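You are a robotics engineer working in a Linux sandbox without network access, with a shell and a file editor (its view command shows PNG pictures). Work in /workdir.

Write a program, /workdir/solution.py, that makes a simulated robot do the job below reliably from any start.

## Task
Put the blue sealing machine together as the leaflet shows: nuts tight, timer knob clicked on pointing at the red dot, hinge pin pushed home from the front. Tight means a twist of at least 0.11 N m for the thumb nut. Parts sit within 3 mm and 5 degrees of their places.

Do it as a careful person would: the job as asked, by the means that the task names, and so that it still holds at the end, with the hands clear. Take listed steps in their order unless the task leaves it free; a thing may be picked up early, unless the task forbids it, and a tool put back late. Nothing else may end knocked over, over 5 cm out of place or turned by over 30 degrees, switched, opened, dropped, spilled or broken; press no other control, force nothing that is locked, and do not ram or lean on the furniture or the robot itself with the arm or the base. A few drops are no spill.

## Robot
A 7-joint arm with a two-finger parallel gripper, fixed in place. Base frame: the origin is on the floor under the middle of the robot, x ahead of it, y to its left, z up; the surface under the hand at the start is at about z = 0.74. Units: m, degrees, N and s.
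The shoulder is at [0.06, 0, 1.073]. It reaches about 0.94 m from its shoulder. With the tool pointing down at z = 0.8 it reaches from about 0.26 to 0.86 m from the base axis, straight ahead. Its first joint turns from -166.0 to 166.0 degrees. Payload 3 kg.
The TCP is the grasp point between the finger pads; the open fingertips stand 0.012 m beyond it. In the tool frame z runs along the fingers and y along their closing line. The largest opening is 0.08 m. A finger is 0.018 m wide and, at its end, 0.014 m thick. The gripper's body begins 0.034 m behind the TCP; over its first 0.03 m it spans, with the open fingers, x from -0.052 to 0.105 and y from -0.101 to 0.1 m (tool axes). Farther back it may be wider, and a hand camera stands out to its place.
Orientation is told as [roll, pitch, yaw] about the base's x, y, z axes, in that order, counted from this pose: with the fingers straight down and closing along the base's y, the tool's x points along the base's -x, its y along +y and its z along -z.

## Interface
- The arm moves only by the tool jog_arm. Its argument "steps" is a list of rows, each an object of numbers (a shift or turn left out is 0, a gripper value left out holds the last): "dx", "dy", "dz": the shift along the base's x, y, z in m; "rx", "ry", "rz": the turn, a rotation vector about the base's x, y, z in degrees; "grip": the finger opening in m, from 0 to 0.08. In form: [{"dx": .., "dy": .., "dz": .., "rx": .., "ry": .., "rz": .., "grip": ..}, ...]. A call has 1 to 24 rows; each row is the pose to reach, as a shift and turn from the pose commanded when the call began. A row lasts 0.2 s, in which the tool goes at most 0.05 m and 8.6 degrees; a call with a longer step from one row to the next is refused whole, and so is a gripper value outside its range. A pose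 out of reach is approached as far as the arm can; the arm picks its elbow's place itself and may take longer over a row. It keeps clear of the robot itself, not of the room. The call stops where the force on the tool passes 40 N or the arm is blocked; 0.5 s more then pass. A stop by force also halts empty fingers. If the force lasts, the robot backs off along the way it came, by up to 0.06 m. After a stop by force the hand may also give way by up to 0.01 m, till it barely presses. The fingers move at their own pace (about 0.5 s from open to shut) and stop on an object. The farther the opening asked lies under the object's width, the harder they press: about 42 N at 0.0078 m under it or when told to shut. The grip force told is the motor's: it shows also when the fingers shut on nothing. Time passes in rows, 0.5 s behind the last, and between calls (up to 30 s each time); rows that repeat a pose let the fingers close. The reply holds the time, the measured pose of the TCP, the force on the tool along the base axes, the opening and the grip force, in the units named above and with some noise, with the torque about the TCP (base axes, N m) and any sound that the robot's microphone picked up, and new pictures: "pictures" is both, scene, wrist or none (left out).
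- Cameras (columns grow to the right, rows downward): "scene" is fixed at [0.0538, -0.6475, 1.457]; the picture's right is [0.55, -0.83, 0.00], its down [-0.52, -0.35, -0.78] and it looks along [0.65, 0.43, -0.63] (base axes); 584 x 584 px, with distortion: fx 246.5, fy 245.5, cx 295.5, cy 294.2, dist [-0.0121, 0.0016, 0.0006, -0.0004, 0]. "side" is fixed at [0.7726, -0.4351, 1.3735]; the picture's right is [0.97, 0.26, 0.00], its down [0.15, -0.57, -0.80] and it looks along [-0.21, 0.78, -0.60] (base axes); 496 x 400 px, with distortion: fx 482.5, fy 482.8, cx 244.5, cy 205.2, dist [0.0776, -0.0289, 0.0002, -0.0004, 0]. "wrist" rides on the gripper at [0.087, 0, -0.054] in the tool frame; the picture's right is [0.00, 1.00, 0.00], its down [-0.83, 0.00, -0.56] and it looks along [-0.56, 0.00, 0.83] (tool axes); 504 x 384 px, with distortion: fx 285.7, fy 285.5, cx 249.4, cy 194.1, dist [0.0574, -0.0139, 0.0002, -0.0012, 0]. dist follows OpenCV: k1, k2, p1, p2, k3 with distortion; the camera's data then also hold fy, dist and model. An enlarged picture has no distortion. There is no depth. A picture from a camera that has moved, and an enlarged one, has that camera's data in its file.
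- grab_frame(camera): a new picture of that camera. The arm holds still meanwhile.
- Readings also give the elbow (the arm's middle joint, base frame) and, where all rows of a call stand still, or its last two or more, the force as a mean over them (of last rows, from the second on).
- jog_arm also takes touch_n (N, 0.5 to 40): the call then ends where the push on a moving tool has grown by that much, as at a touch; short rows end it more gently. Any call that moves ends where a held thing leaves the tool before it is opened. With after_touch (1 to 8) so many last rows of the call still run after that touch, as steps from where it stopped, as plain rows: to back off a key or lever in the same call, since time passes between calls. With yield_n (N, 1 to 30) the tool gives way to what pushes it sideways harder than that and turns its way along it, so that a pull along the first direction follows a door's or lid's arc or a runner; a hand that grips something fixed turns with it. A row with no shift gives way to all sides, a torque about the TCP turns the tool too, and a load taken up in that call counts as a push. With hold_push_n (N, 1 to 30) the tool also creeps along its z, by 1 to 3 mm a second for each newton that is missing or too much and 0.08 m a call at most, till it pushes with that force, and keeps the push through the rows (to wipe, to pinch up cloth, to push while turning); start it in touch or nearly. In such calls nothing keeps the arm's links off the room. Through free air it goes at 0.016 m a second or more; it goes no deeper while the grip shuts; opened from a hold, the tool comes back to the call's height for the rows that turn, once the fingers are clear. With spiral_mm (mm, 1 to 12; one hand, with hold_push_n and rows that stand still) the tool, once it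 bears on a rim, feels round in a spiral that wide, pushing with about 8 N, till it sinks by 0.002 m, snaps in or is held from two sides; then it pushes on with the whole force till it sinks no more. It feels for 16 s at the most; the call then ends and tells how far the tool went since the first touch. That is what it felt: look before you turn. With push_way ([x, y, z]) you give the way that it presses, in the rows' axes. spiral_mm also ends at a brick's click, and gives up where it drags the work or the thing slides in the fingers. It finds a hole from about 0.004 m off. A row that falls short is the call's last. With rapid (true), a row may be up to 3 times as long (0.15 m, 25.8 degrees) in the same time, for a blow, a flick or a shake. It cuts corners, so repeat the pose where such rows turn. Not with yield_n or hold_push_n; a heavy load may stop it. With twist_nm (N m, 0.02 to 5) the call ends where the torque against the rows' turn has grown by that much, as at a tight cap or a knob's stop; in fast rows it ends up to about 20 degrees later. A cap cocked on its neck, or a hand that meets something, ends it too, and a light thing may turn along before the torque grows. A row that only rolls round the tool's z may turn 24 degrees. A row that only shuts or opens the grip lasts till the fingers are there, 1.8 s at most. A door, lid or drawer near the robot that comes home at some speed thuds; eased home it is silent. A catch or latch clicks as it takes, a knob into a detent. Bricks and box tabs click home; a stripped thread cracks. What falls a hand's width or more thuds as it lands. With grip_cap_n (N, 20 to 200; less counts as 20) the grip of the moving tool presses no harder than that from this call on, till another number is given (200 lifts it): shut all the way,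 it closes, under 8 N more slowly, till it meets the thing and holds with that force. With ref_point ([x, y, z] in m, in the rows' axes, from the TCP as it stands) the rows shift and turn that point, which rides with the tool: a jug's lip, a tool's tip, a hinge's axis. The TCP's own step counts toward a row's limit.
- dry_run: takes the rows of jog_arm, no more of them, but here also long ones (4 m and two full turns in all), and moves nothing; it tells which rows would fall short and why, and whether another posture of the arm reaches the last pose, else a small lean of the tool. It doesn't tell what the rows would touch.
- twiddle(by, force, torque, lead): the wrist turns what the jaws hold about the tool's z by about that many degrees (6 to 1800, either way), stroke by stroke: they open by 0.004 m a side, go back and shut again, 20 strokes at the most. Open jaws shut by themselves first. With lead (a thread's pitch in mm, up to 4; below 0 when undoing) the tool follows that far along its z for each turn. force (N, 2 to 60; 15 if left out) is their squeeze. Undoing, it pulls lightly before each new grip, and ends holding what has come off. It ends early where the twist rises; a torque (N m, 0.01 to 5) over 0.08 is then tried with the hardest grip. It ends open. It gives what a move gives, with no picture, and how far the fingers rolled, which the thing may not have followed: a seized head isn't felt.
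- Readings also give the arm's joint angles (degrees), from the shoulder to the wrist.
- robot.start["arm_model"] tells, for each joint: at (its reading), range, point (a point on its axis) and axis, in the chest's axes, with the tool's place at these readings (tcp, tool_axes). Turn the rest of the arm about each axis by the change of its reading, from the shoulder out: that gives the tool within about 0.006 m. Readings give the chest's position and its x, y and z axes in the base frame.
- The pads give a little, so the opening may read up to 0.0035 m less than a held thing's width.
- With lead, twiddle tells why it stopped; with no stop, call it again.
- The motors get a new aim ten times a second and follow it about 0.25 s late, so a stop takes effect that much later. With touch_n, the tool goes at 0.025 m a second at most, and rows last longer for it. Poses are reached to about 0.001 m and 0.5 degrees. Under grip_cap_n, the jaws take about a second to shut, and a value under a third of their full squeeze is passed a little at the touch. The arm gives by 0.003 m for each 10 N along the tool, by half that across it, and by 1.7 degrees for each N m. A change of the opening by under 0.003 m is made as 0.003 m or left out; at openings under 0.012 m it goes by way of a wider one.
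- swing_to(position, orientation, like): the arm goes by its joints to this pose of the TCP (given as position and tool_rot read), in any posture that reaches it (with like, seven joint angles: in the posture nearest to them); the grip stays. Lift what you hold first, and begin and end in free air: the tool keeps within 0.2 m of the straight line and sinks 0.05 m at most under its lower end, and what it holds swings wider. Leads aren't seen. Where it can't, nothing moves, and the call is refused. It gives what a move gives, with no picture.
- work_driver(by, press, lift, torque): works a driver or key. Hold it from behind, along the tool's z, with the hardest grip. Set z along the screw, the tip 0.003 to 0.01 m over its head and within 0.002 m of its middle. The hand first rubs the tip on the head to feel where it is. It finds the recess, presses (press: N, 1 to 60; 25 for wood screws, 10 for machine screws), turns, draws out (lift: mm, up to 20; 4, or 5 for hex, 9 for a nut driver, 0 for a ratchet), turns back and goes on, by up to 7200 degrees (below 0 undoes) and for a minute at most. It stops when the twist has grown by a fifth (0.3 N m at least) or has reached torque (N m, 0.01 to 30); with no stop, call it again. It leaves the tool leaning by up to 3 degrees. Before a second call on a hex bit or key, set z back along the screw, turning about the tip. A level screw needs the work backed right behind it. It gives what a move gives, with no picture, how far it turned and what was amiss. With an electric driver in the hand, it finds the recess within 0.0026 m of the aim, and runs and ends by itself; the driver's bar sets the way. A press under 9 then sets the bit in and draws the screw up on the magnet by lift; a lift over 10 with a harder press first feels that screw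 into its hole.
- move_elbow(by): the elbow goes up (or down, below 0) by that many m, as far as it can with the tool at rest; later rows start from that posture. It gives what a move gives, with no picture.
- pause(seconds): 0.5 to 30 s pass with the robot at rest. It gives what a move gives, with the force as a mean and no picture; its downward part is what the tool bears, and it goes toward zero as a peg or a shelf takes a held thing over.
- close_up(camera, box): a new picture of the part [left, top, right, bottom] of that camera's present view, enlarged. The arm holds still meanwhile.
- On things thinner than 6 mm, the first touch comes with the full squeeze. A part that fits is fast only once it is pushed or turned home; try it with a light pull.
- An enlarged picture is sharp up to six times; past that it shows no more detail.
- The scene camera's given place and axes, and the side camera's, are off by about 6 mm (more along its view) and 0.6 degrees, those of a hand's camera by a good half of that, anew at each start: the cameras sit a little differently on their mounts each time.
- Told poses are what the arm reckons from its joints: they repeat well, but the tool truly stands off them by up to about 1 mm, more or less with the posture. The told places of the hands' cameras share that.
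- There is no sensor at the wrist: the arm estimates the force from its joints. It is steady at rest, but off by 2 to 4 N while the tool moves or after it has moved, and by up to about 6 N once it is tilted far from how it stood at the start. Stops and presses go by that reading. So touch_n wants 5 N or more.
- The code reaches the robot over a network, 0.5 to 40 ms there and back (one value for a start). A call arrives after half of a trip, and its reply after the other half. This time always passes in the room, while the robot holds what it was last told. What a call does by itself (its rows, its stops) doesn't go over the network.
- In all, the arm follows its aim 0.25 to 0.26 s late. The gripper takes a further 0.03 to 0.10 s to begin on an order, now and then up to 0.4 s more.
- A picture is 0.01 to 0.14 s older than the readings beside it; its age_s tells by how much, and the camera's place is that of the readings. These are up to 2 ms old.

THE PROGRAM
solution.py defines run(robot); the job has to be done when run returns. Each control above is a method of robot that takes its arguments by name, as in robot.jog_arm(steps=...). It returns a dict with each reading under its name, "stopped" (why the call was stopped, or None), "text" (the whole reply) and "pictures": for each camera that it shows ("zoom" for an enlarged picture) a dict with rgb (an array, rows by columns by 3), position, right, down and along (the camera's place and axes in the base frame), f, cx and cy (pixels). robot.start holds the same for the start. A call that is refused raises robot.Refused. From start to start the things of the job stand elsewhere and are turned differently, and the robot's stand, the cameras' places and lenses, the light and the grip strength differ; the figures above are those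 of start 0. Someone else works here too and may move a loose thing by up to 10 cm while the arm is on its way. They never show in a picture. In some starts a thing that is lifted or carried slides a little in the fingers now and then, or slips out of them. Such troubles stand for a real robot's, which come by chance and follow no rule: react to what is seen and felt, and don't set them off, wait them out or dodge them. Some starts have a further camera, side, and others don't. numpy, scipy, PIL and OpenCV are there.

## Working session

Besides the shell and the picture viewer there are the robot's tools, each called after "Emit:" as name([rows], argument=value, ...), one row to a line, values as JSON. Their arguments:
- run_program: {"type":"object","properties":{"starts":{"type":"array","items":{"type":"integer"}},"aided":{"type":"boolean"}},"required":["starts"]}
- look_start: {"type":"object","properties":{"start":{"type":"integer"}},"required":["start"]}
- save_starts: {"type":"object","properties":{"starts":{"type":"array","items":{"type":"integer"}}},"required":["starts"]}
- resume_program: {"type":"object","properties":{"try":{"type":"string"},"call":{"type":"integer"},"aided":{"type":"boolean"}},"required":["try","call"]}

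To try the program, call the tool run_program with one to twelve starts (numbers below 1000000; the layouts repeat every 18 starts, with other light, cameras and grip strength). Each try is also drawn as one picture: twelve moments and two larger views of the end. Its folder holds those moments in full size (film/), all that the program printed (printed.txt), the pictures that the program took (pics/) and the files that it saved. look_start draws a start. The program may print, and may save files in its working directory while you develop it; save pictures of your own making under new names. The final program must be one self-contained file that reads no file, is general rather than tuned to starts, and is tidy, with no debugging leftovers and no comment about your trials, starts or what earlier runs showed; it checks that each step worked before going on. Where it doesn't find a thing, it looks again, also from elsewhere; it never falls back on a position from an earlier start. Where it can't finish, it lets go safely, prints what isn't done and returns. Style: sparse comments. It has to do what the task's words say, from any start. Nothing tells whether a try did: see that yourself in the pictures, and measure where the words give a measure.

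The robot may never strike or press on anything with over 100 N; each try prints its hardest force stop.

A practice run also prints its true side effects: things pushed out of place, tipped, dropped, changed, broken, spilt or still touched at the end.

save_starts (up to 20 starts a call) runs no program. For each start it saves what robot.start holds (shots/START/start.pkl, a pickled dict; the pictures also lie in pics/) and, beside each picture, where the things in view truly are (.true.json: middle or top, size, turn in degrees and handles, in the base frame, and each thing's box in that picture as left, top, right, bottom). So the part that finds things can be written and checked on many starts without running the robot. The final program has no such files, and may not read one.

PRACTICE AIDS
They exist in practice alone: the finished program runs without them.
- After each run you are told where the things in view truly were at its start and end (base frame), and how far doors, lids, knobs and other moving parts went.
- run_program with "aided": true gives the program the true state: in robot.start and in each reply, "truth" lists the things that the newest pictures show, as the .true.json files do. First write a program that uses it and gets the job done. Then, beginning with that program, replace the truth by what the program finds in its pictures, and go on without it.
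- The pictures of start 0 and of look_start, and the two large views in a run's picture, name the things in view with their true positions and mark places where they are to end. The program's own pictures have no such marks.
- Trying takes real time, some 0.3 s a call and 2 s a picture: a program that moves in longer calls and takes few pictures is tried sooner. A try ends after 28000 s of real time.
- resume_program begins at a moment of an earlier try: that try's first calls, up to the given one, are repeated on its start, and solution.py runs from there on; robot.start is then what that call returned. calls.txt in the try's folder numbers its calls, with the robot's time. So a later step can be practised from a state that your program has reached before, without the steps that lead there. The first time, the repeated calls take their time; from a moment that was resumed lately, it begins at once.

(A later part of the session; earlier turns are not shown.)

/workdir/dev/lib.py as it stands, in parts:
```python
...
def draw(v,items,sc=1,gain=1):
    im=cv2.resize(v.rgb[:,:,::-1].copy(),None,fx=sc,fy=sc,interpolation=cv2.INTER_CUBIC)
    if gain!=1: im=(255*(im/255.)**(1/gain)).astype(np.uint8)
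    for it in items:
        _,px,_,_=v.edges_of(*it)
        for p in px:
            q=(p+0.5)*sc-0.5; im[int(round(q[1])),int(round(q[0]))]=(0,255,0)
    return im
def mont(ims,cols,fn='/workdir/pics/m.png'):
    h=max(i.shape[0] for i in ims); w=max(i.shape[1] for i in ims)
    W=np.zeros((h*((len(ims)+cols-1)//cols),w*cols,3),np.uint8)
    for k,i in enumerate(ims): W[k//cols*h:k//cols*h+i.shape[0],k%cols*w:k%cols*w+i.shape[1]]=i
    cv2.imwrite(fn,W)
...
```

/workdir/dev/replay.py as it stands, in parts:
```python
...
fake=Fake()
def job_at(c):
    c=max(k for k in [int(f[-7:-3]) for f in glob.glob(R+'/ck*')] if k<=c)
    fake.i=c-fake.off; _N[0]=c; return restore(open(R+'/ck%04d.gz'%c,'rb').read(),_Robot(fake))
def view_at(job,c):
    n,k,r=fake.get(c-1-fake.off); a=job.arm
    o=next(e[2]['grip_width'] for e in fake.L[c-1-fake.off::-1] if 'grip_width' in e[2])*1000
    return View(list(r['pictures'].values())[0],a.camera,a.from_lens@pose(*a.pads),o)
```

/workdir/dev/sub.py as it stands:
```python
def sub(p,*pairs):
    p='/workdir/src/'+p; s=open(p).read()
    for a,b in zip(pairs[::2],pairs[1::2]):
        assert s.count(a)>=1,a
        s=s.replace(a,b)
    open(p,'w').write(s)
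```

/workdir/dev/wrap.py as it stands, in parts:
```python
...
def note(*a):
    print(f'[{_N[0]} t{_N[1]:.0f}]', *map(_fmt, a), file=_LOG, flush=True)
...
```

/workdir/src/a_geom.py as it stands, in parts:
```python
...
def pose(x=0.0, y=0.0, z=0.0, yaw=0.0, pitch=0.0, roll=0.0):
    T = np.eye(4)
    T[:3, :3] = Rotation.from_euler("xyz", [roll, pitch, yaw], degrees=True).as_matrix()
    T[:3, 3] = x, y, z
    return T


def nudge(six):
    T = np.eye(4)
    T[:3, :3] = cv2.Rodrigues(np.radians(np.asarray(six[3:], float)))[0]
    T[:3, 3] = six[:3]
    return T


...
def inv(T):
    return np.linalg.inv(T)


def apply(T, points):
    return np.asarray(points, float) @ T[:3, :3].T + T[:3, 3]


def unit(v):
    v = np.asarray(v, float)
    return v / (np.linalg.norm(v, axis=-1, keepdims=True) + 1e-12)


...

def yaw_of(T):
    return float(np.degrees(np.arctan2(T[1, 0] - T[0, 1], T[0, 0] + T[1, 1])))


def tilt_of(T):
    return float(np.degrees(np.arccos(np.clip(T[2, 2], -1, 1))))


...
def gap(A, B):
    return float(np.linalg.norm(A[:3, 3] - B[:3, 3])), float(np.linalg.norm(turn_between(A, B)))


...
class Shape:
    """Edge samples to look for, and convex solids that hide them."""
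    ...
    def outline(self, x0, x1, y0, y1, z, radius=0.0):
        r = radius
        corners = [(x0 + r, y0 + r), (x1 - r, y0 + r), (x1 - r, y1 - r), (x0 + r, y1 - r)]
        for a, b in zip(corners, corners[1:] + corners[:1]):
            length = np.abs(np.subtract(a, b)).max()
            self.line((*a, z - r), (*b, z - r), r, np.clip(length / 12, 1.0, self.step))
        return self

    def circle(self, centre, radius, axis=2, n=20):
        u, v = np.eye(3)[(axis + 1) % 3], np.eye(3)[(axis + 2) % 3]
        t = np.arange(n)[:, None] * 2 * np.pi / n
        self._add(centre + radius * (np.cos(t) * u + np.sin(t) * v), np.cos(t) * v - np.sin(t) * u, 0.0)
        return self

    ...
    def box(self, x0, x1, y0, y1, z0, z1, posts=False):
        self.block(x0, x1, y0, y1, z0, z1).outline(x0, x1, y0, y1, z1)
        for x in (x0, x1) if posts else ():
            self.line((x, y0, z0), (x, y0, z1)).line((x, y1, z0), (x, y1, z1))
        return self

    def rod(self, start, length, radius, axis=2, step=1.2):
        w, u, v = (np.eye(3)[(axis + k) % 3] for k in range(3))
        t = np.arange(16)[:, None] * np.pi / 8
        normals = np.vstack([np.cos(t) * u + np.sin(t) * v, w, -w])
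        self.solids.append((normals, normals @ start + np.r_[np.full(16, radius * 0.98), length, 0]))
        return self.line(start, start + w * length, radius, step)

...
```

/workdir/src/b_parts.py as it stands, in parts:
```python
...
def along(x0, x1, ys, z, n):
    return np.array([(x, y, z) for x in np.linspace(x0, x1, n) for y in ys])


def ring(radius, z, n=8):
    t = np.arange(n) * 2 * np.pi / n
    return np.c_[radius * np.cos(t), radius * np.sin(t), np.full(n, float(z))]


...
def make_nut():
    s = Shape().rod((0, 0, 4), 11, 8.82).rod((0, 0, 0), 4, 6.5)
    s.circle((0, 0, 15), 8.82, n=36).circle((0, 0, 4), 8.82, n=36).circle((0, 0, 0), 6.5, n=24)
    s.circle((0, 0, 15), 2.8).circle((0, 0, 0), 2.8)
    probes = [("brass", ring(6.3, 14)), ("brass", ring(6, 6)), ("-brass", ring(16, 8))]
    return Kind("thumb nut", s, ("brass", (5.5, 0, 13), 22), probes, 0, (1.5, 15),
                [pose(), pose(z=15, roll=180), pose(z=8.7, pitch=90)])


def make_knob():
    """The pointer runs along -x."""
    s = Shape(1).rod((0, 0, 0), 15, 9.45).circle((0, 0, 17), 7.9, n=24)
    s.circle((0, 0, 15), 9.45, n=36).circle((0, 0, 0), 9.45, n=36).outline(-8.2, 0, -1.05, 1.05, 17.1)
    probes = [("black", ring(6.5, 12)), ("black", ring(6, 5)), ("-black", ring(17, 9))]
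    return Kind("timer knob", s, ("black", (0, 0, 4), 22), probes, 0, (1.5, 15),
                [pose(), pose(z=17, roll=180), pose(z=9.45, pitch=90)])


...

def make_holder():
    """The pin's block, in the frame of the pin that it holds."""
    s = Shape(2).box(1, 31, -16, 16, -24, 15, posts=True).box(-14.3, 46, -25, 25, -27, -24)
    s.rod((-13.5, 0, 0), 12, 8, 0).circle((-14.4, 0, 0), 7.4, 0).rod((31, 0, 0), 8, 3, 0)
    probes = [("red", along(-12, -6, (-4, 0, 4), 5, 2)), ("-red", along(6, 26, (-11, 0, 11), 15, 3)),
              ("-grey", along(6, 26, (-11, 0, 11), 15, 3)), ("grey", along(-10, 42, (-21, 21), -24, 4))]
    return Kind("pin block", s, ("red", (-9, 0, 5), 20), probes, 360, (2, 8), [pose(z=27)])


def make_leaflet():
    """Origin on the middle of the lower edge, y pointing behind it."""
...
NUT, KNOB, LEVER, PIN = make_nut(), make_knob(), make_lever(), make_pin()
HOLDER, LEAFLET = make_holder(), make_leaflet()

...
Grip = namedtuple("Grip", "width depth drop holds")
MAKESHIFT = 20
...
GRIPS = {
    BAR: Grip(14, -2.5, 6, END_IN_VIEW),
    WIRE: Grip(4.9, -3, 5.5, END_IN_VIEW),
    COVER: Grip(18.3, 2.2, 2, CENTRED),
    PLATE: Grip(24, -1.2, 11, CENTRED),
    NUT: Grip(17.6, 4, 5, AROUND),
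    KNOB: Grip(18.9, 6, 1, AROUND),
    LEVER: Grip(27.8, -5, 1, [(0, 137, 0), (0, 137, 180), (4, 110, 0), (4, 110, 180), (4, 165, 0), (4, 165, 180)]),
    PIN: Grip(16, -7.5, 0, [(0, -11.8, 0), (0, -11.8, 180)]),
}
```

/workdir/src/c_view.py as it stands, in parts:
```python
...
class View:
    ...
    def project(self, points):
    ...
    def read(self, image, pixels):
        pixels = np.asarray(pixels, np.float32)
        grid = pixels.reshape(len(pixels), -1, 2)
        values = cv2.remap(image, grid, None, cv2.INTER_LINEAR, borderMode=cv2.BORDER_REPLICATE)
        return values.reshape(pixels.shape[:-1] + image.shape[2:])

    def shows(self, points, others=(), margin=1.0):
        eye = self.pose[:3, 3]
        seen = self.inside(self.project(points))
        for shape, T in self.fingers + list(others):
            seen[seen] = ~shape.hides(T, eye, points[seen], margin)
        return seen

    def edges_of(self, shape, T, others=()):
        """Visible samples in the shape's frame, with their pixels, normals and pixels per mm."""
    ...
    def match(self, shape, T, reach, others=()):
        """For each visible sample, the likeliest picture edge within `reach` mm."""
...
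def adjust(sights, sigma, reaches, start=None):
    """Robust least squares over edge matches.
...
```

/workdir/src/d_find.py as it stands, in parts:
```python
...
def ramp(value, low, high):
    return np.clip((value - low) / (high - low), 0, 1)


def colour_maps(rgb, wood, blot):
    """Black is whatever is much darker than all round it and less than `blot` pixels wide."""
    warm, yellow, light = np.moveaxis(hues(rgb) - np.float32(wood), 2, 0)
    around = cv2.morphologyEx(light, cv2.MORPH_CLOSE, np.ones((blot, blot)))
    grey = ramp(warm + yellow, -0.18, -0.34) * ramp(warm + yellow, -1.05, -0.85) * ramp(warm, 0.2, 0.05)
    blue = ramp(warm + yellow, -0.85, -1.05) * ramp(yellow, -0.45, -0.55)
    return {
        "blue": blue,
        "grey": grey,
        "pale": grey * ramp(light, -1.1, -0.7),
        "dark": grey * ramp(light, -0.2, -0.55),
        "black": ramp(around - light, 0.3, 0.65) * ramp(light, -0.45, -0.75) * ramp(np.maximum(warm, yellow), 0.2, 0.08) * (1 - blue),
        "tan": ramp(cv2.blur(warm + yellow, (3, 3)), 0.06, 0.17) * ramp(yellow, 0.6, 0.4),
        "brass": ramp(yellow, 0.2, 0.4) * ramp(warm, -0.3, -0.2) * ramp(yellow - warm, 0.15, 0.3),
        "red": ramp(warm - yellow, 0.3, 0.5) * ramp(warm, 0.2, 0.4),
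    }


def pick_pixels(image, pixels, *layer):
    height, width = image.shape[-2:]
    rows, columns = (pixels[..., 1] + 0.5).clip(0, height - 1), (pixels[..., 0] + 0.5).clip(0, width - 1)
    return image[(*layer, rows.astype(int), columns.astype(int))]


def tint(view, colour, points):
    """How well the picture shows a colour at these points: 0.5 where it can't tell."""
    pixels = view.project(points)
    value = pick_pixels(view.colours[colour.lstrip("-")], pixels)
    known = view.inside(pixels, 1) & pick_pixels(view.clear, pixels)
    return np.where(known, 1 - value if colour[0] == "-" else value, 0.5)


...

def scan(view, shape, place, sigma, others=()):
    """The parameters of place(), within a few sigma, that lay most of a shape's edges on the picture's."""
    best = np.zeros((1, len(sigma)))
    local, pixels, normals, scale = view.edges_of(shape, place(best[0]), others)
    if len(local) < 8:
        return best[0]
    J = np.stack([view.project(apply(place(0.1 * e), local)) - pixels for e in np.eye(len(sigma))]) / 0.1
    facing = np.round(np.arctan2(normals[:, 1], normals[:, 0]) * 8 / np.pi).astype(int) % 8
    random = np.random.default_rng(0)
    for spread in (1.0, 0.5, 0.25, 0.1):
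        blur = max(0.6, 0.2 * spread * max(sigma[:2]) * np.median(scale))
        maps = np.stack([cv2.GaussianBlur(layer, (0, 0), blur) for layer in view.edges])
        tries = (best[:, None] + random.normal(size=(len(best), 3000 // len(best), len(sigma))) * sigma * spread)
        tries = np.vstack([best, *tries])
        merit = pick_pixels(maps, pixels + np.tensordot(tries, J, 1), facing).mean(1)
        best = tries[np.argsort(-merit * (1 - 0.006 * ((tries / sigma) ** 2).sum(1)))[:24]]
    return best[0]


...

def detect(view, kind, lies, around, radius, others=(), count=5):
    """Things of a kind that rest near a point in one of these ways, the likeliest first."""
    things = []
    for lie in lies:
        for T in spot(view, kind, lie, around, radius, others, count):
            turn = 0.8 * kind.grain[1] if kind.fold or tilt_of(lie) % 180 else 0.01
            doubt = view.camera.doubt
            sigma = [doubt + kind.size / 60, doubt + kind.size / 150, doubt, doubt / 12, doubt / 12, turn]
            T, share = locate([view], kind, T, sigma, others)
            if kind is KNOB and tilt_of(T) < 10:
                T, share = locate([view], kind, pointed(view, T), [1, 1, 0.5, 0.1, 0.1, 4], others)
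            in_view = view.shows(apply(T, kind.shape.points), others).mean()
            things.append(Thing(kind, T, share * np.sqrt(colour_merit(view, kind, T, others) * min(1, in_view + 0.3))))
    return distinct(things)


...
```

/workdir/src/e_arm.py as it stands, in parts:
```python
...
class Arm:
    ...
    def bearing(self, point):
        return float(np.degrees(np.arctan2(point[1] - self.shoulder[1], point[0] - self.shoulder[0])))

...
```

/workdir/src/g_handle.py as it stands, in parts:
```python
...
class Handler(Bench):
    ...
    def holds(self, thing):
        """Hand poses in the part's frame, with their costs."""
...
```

```bash
cd /workdir && cp -r src /tmp/src_013 && python - <<'E'
exec(open('dev/sub.py').read())
import re
# ---- parts
sub('b_parts.py','.circle((0, 0, 0), 9.45, n=36).outline(-8.2, 0, -1.05, 1.05, 17.1)','.circle((0, 0, 0), 9.45, n=36)',
'''def make_holder():
    """The pin's block, in the frame of the pin that it holds."""
    s = Shape(2).box(1, 31, -16, 16, -24, 15, posts=True).box(-14.3, 46, -25, 25, -27, -24)
    s.rod((-13.5, 0, 0), 12, 8, 0).circle((-14.4, 0, 0), 7.4, 0).rod((31, 0, 0), 8, 3, 0)
''','''def make_holder(with_pin):
    """The pin's block, in the frame of the pin."""
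    s = Shape(2).box(1, 31, -16, 16, -24, 15, posts=True).box(-14.3, 46, -25, 25, -27, -24)
    if with_pin:
        s.rod((-13.5, 0, 0), 12, 8, 0).circle((-14.4, 0, 0), 7.4, 0).rod((31, 0, 0), 8, 3, 0)
''','HOLDER, LEAFLET = make_holder(), make_leaflet()','HOLDER, EMPTY_HOLDER, LEAFLET = make_holder(True), make_holder(False), make_leaflet()',
'[("brass", ring(6.3, 14)), ("brass", ring(6, 6)), ("-brass", ring(16, 8))]','[("brass", ring(6.3, 14)), ("brass", ring(6, 6)), ("-brass", ring(16, 8)), ("dim", ring(1.2, 15))]',
'[(0, 137, 0), (0, 137, 180), (4, 110, 0), (4, 110, 180), (4, 165, 0), (4, 165, 180)]),','''[(0, 163, 180), (3, 97, 0)]
                + [(MAKESHIFT + abs(x - 137) / 8, x, yaw) for x in (100, 137, 175) for yaw in (0, 180)]),''',
'''    PIN: Grip(16, -7.5, 0, [(0, -11.8, 0), (0, -11.8, 180)]),
}''','''    PIN: Grip(16, -7.5, 0, [(0, -11.8, 0), (0, -11.8, 180)]),
}
GRIPS[HOLDER] = GRIPS[PIN]
PIN_TRAVEL = 50''')
# ---- find
s=open('src/d_find.py').read()
a=s.index('def scan('); b=s.index('def detect(')
s=s[:a]+'''def scan(views, shape, place, sigma, others=()):
    """The parameters of place(), within a few sigma, that lay most of a shape's edges on the pictures'."""
    best, sights = np.zeros((1, len(sigma))), []
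    for view in views:
        local, pixels, normals, scale = view.edges_of(shape, place(best[0]), others)
        if len(local) >= 8:
            J = np.stack([view.project(apply(place(0.1 * e), local)) - pixels for e in np.eye(len(sigma))]) / 0.1
            facing = np.round(np.arctan2(normals[:, 1], normals[:, 0]) * 8 / np.pi).astype(int) % 8
            sights.append((view, pixels, J, facing, 0.2 * max(sigma[:2]) * np.median(scale)))
    random = np.random.default_rng(0)
    for spread in (1.0, 0.5, 0.25, 0.1) if sights else ():
        tries = best[:, None] + random.normal(size=(len(best), 3000 // len(best), len(sigma))) * sigma * spread
        tries, merit = np.vstack([best, *tries]), 0
        for view, pixels, J, facing, blur in sights:
            maps = np.stack([cv2.GaussianBlur(layer, (0, 0), max(0.6, spread * blur)) for layer in view.edges])
            merit += pick_pixels(maps, pixels + np.tensordot(tries, J, 1), facing).sum(1)
        best = tries[np.argsort(-merit * (1 - 0.006 * ((tries / sigma) ** 2).sum(1)))[:24]]
    return best[0]


def locate(views, kind, T, sigma, others=(), pivot=None):
    """Fits a pose near T; sigma bounds its shifts and turns about the pivot.

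    Returns the pose and the share of the edges in view that were found.
    """
    pivot = pose(*apply(T, kind.middle), yaw_of(T)) if pivot is None else pivot
    held, sigma = inv(pivot) @ T, np.asarray(sigma, float)

    def place(x):
        return pivot @ nudge(x) @ held

    apart = views[:1] + [view for view in views[1:2] if gap(view.told, views[0].told)[0] > 10]
    start = scan(apart, kind.shape, place, sigma, others)
    x, share, count = adjust(lambda x: [(view, kind.shape, place(x), others) for view in views],
                             sigma, (1.5, 0.8, 0.5), start)
    T, likeness = pointed(views, place(x)) if kind is KNOB else (place(x), 1.0)
    return T, share * likeness * min(1.0, count / 25)


def pointed(views, T):
    """The knob's pose, turned to match the bright bar on its top, and how well that bar shows."""
    rim = apply(T, ring(8, 17.2))
    views = [view for view in views if view.shows(rim, margin=-1).all() and unit(view.pose[:3, 3] - rim[0]) @ T[:3, 2] > 0.25]
    if not views:
        return T, 0.75
    view = max(views, key=lambda view: view.focal[0] / gap(view.pose, T)[0])
    bar, beside = (along(-6.8, -0.8, ys, 17.2, 9) for ys in ((-0.8, -0.4, 0.4, 0.8), (-1.7, -1.3, 1.3, 1.7)))
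    best = np.zeros(3)
    for spans in ((0.8, 3), (1.5, 7), (180, 61)), ((0.4, 3), (0.6, 13), (8, 33)):
        tries = best + np.array(list(product(*(np.linspace(-span, span, n) for span, n in spans))))
        turns = Rotation.from_euler("z", -tries[:, 2:], degrees=True).as_matrix()
        points = (np.vstack([bar, beside]) + (tries * [1, 1, 0])[:, None]) @ turns
        light = np.exp(view.read(view.tone, view.project(apply(T, points)))).reshape(len(tries), 2, -1).mean(2)
        winner = (light[:, 0] - light[:, 1]).argmax()
        best, contrast = tries[winner], light[winner, 0] / light[:, 1].min()
    return T @ pose(yaw=best[2]), 0.4 + 0.6 * ramp(contrast, 1.1, 1.4)


'''+s[b:]
open('src/d_find.py','w').write(s)
sub('d_find.py','''            if kind is KNOB and tilt_of(T) < 10:
                T, share = locate([view], kind, pointed(view, T), [1, 1, 0.5, 0.1, 0.1, 4], others)
''','','''        "black": ramp(around - light, 0.3, 0.65) * ''','''        "dim": ramp(around - light, 0.1, 0.35),
        "black": ramp(around - light, 0.3, 0.65) * ''','"""Black is whatever is much darker than all round it and less than `blot` pixels wide."""','"""Dim and black patches are darker than all round them and less than `blot` pixels wide."""')
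sub('a_geom.py','''def yaw_of(T):
    return float(np.degrees(np.arctan2(T[1, 0] - T[0, 1], T[0, 0] + T[1, 1])))
''','''def heading(v):
    return float(np.degrees(np.arctan2(v[1], v[0])))


def yaw_of(T):
    return heading([T[0, 0] + T[1, 1], T[1, 0] - T[0, 1]] if T[2, 2] > -0.7 else T[:, 0])
''')
sub('e_arm.py','float(np.degrees(np.arctan2(point[1] - self.shoulder[1], point[0] - self.shoulder[0])))','heading(point[:2] - self.shoulder[:2])')
E
cat > /tmp/t2.py <<'E'
import sys
RUN=sys.argv[1]
exec(open('/workdir/dev/replay.py').read()); locate=_locate
import re
def P(s):
    v=list(map(float,re.findall(r'-?\d+\.\d',s))); return pose(*v[:3],v[5],v[4],v[3])
for l in open(R+'/log.txt'):
    m=re.match(r'\[(\d+) t\d+\]    (\w+) (knob|nut) (<.*?>)',l)
    if not m or (m[3]=='nut' and m[2] not in('take','refit_held')) or int(m[1])>(62 if m[3]=='knob' else 532): continue
    c=int(m[1]); job=job_at(c); T=P(m[4]); k=c
    while fake.L[k-1][0]=='close_up': k-=1
    vs=[view_at(job,i) for i in range(k,c+1)]
    if m[3]=='knob':
        T2,sh=locate(vs,KNOB,T,[1,1,1,.3,.3,.01]); print(c,m[2],'%.1f rel base %.1f'%(yaw_of(T2),yaw_of(inv(job.base.pose)@T2)),round(sh,2),round(pointed(vs,T2)[1],2))
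    else:
        print(c,m[2],[round(locate(vs,NUT,T@F,[1,1,1,.5,.5,.01])[1],2) for F in NUT.lies[:2]],[round(float(tint(v,'dim',apply(T,ring(1.2,15))).mean()),2) for v in vs])
E
sed -i 's/^HOLDER, EMPTY/HOLDER, EMPTY/' src/b_parts.py; for r in 015_start0 015_start3 015_start5 013_start17; do python /tmp/t2.py $r | uniq; done
```

```text
28 take -79.8 rel base 22.0 0.86 1.0
34 refit_held -100.3 rel base 1.5 0.74 1.0
34 refit_held -100.6 rel base 1.2 0.72 1.0
38 refit_held -99.6 rel base 2.2 0.76 1.0
54 inspect -97.3 rel base 4.4 0.74 1.0
60 take -97.4 rel base 4.3 0.74 1.0
31 take -170.8 rel base 105.4 0.74 1.0
38 refit_held 83.7 rel base -0.1 0.77 1.0
42 refit_held 83.7 rel base -0.1 0.72 1.0
60 inspect 83.8 rel base 0.1 0.78 1.0
28 take -64.8 rel base 25.4 0.86 1.0
34 refit_held -91.7 rel base -1.5 0.76 1.0
38 refit_held -90.1 rel base 0.1 0.72 1.0
54 inspect -91.7 rel base -1.6 0.78 1.0
60 take -91.3 rel base -1.2 0.77 1.0
144 take [0.94, 0.63] [1.0, 1.0]
150 refit_held [0.79, 0.43] [1.0, 0.5]
154 refit_held [0.85, 0.52] [1.0, 0.62, 0.88]
158 refit_held [0.87, 0.4] [1.0, 1.0]
265 take [0.79, 0.56] [1.0, 1.0]
272 refit_held [0.86, 0.5] [1.0, 0.5]
276 refit_held [0.84, 0.56] [1.0, 1.0, 0.75]
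280 refit_held [0.9, 0.63] [1.0, 1.0]
390 take [0.93, 0.6] [1.0, 1.0]
396 refit_held [0.8, 0.4] [1.0, 0.5]
400 refit_held [0.8, 0.57] [1.0, 0.5, 0.75]
406 refit_held [0.9, 0.59] [1.0, 1.0]
506 take [0.94, 0.59] [1.0, 1.0]
521 take [0.79, 0.81] [0.38, 0.25]
527 refit_held [0.48, 0.66] [0.35, 0.5]
527 refit_held [0.47, 0.56] [0.19, 0.5]
527 refit_held [0.48, 0.45] [0.33, 0.5]
531 refit_held [0.71, 0.63] [0.82, 0.45, 0.46]
```

```bash
cd /workdir && python - <<'E'
s=open('src/d_find.py').read()
a=s.index('    bar, beside = (along'); b=s.index('def detect(')
s=s[:a]+'''    xs, ys = np.linspace(-6.4, -1.6, 13), np.linspace(-3, 3, 61)
    patch = np.array([[(x, y, 17.2) for y in ys] for x in xs])

    def light(yaw):
        return np.exp(view.read(view.tone, view.project(apply(T @ pose(yaw=yaw), patch)))).mean(2)

    yaw = max(range(0, 360, 5), key=lambda yaw: np.sort(light(yaw)[:, 20:41].mean(1))[:9].mean())
    for _ in range(3):
        shown = light(yaw)
        dark, bright = np.percentile(shown, (25, 90))
        bar = ramp(shown, (2 * dark + bright) / 3, bright + 1) + 1e-6
        yaw += np.degrees(np.arctan(np.polyfit(xs, bar @ ys / bar.sum(1), 1)[0]))
    return T @ pose(yaw=yaw), 0.4 + 0.6 * ramp(shown.max(1).min() / dark, 1.15, 1.5)


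'''+s[b:]
open('src/d_find.py','w').write(s)
E
for r in 015_start0 015_start3 015_start5; do python /tmp/t2.py $r | uniq; done; cat > /tmp/t3.py <<'E'
RUN='013_start17'
exec(open('/workdir/dev/replay.py').read()); locate=_locate
job=job_at(521); vs=[view_at(job,i) for i in (521,520,518)]
for r,h in ((6.5,4),(6,4),(5.8,4),(5.5,4),(5.8,4.5),(5.8,5),(5.5,5)):
    s = Shape().rod((0, 0, h), 15-h, 8.82).rod((0, 0, 0), h, r)
    s.circle((0, 0, 15), 8.82, n=36).circle((0, 0, h), 8.82, n=36).circle((0, 0, 0), r, n=24)
    s.circle((0, 0, 15), 2.8).circle((0, 0, 0), 2.8); NUT.shape=s
    T,sh=locate(vs,NUT,pose(473.2,-109.3,740)@NUT.lies[1],[1,1,1,.3,.3,.01]); note(r,h,T,sh)
    if (r,h)==(5.8,4): im=draw(vs[0],[(s,T)],2,1.4)[250:720,330:750]
mont([im],1)
E
python /tmp/t3.py
```

```text
28 take -80.6 rel base 21.2 0.86 1.0
34 refit_held -101.1 rel base 0.6 0.74 1.0
34 refit_held -100.8 rel base 1.0 0.72 1.0
38 refit_held -99.0 rel base 2.7 0.76 1.0
54 inspect -96.6 rel base 5.1 0.74 1.0
60 take -97.2 rel base 4.5 0.74 1.0
31 take -171.4 rel base 104.9 0.74 1.0
38 refit_held 83.5 rel base -0.3 0.77 1.0
42 refit_held 83.3 rel base -0.4 0.72 1.0
60 inspect 83.5 rel base -0.2 0.78 1.0
28 take -64.6 rel base 25.6 0.86 1.0
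34 refit_held -94.6 rel base -4.4 0.76 1.0
38 refit_held -91.1 rel base -0.9 0.72 1.0
54 inspect -91.2 rel base -1.1 0.78 1.0
60 take -90.9 rel base -0.9 0.77 1.0
[510 t0] 6.50 4 <474.0 -109.0 756.0|r-180.0 p0.0 y0.0> 0.75
[510 t0] 6 4 <473.9 -109.1 756.1|r-180.0 p0.0 y0.0> 0.80
[510 t0] 5.80 4 <473.8 -109.1 756.2|r-180.0 p0.0 y0.0> 0.79
[510 t0] 5.50 4 <473.9 -109.1 756.1|r-180.0 p0.0 y0.0> 0.70
[510 t0] 5.80 4.50 <473.8 -109.1 756.2|r-180.0 p0.0 y0.0> 0.78
[510 t0] 5.80 5 <473.8 -109.1 756.2|r-180.0 p0.0 y0.0> 0.74
[510 t0] 5.50 5 <473.9 -109.1 756.1|r-180.0 p0.0 y0.0> 0.65
```

View /workdir/pics/m.png

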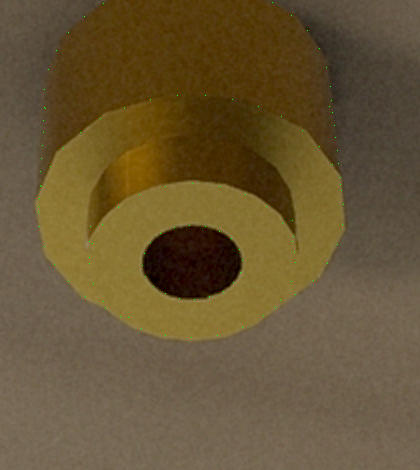

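```bash
cd /workdir && cat > /tmp/t3.py <<'E'
import sys
RUN=sys.argv[1]
exec(open('/workdir/dev/replay.py').read()); locate=_locate
c=int(sys.argv[2]); job=job_at(c); v=view_at(job,c)
T,sh=locate([v],KNOB,eval(sys.argv[3]),[1,1,1,.3,.3,.01])
a=np.radians(np.arange(0,360,0.3)); r=np.linspace(8.8,10.2,110)
P=np.dstack([r[:,None]*np.cos(a),r[:,None]*np.sin(a),0*r[:,None]*a])
im=v.read(v.rgb[:,:,::-1].copy(),v.project(apply(T,P)))
for k in range(16): im[:14,int(k*22.5/.3)]=(0,255,0)
cv2.imwrite(f'/tmp/f_{RUN}.png',im)
E
python /tmp/t3.py 015_start3 60 "pose(532.9,252.8,800.3,83.8)"; python /tmp/t3.py 015_start0 28 "pose(833.3,106.3,740.7)"; python /tmp/t3.py 015_start5 28 "pose(729.2,138.9,741.9)"; python -c "
import cv2,glob,numpy as np
cv2.imwrite('pics/m.png',np.vstack([cv2.imread(f) for f in sorted(glob.glob('/tmp/f_*.png'))]))"
```

```text
(no output)
```

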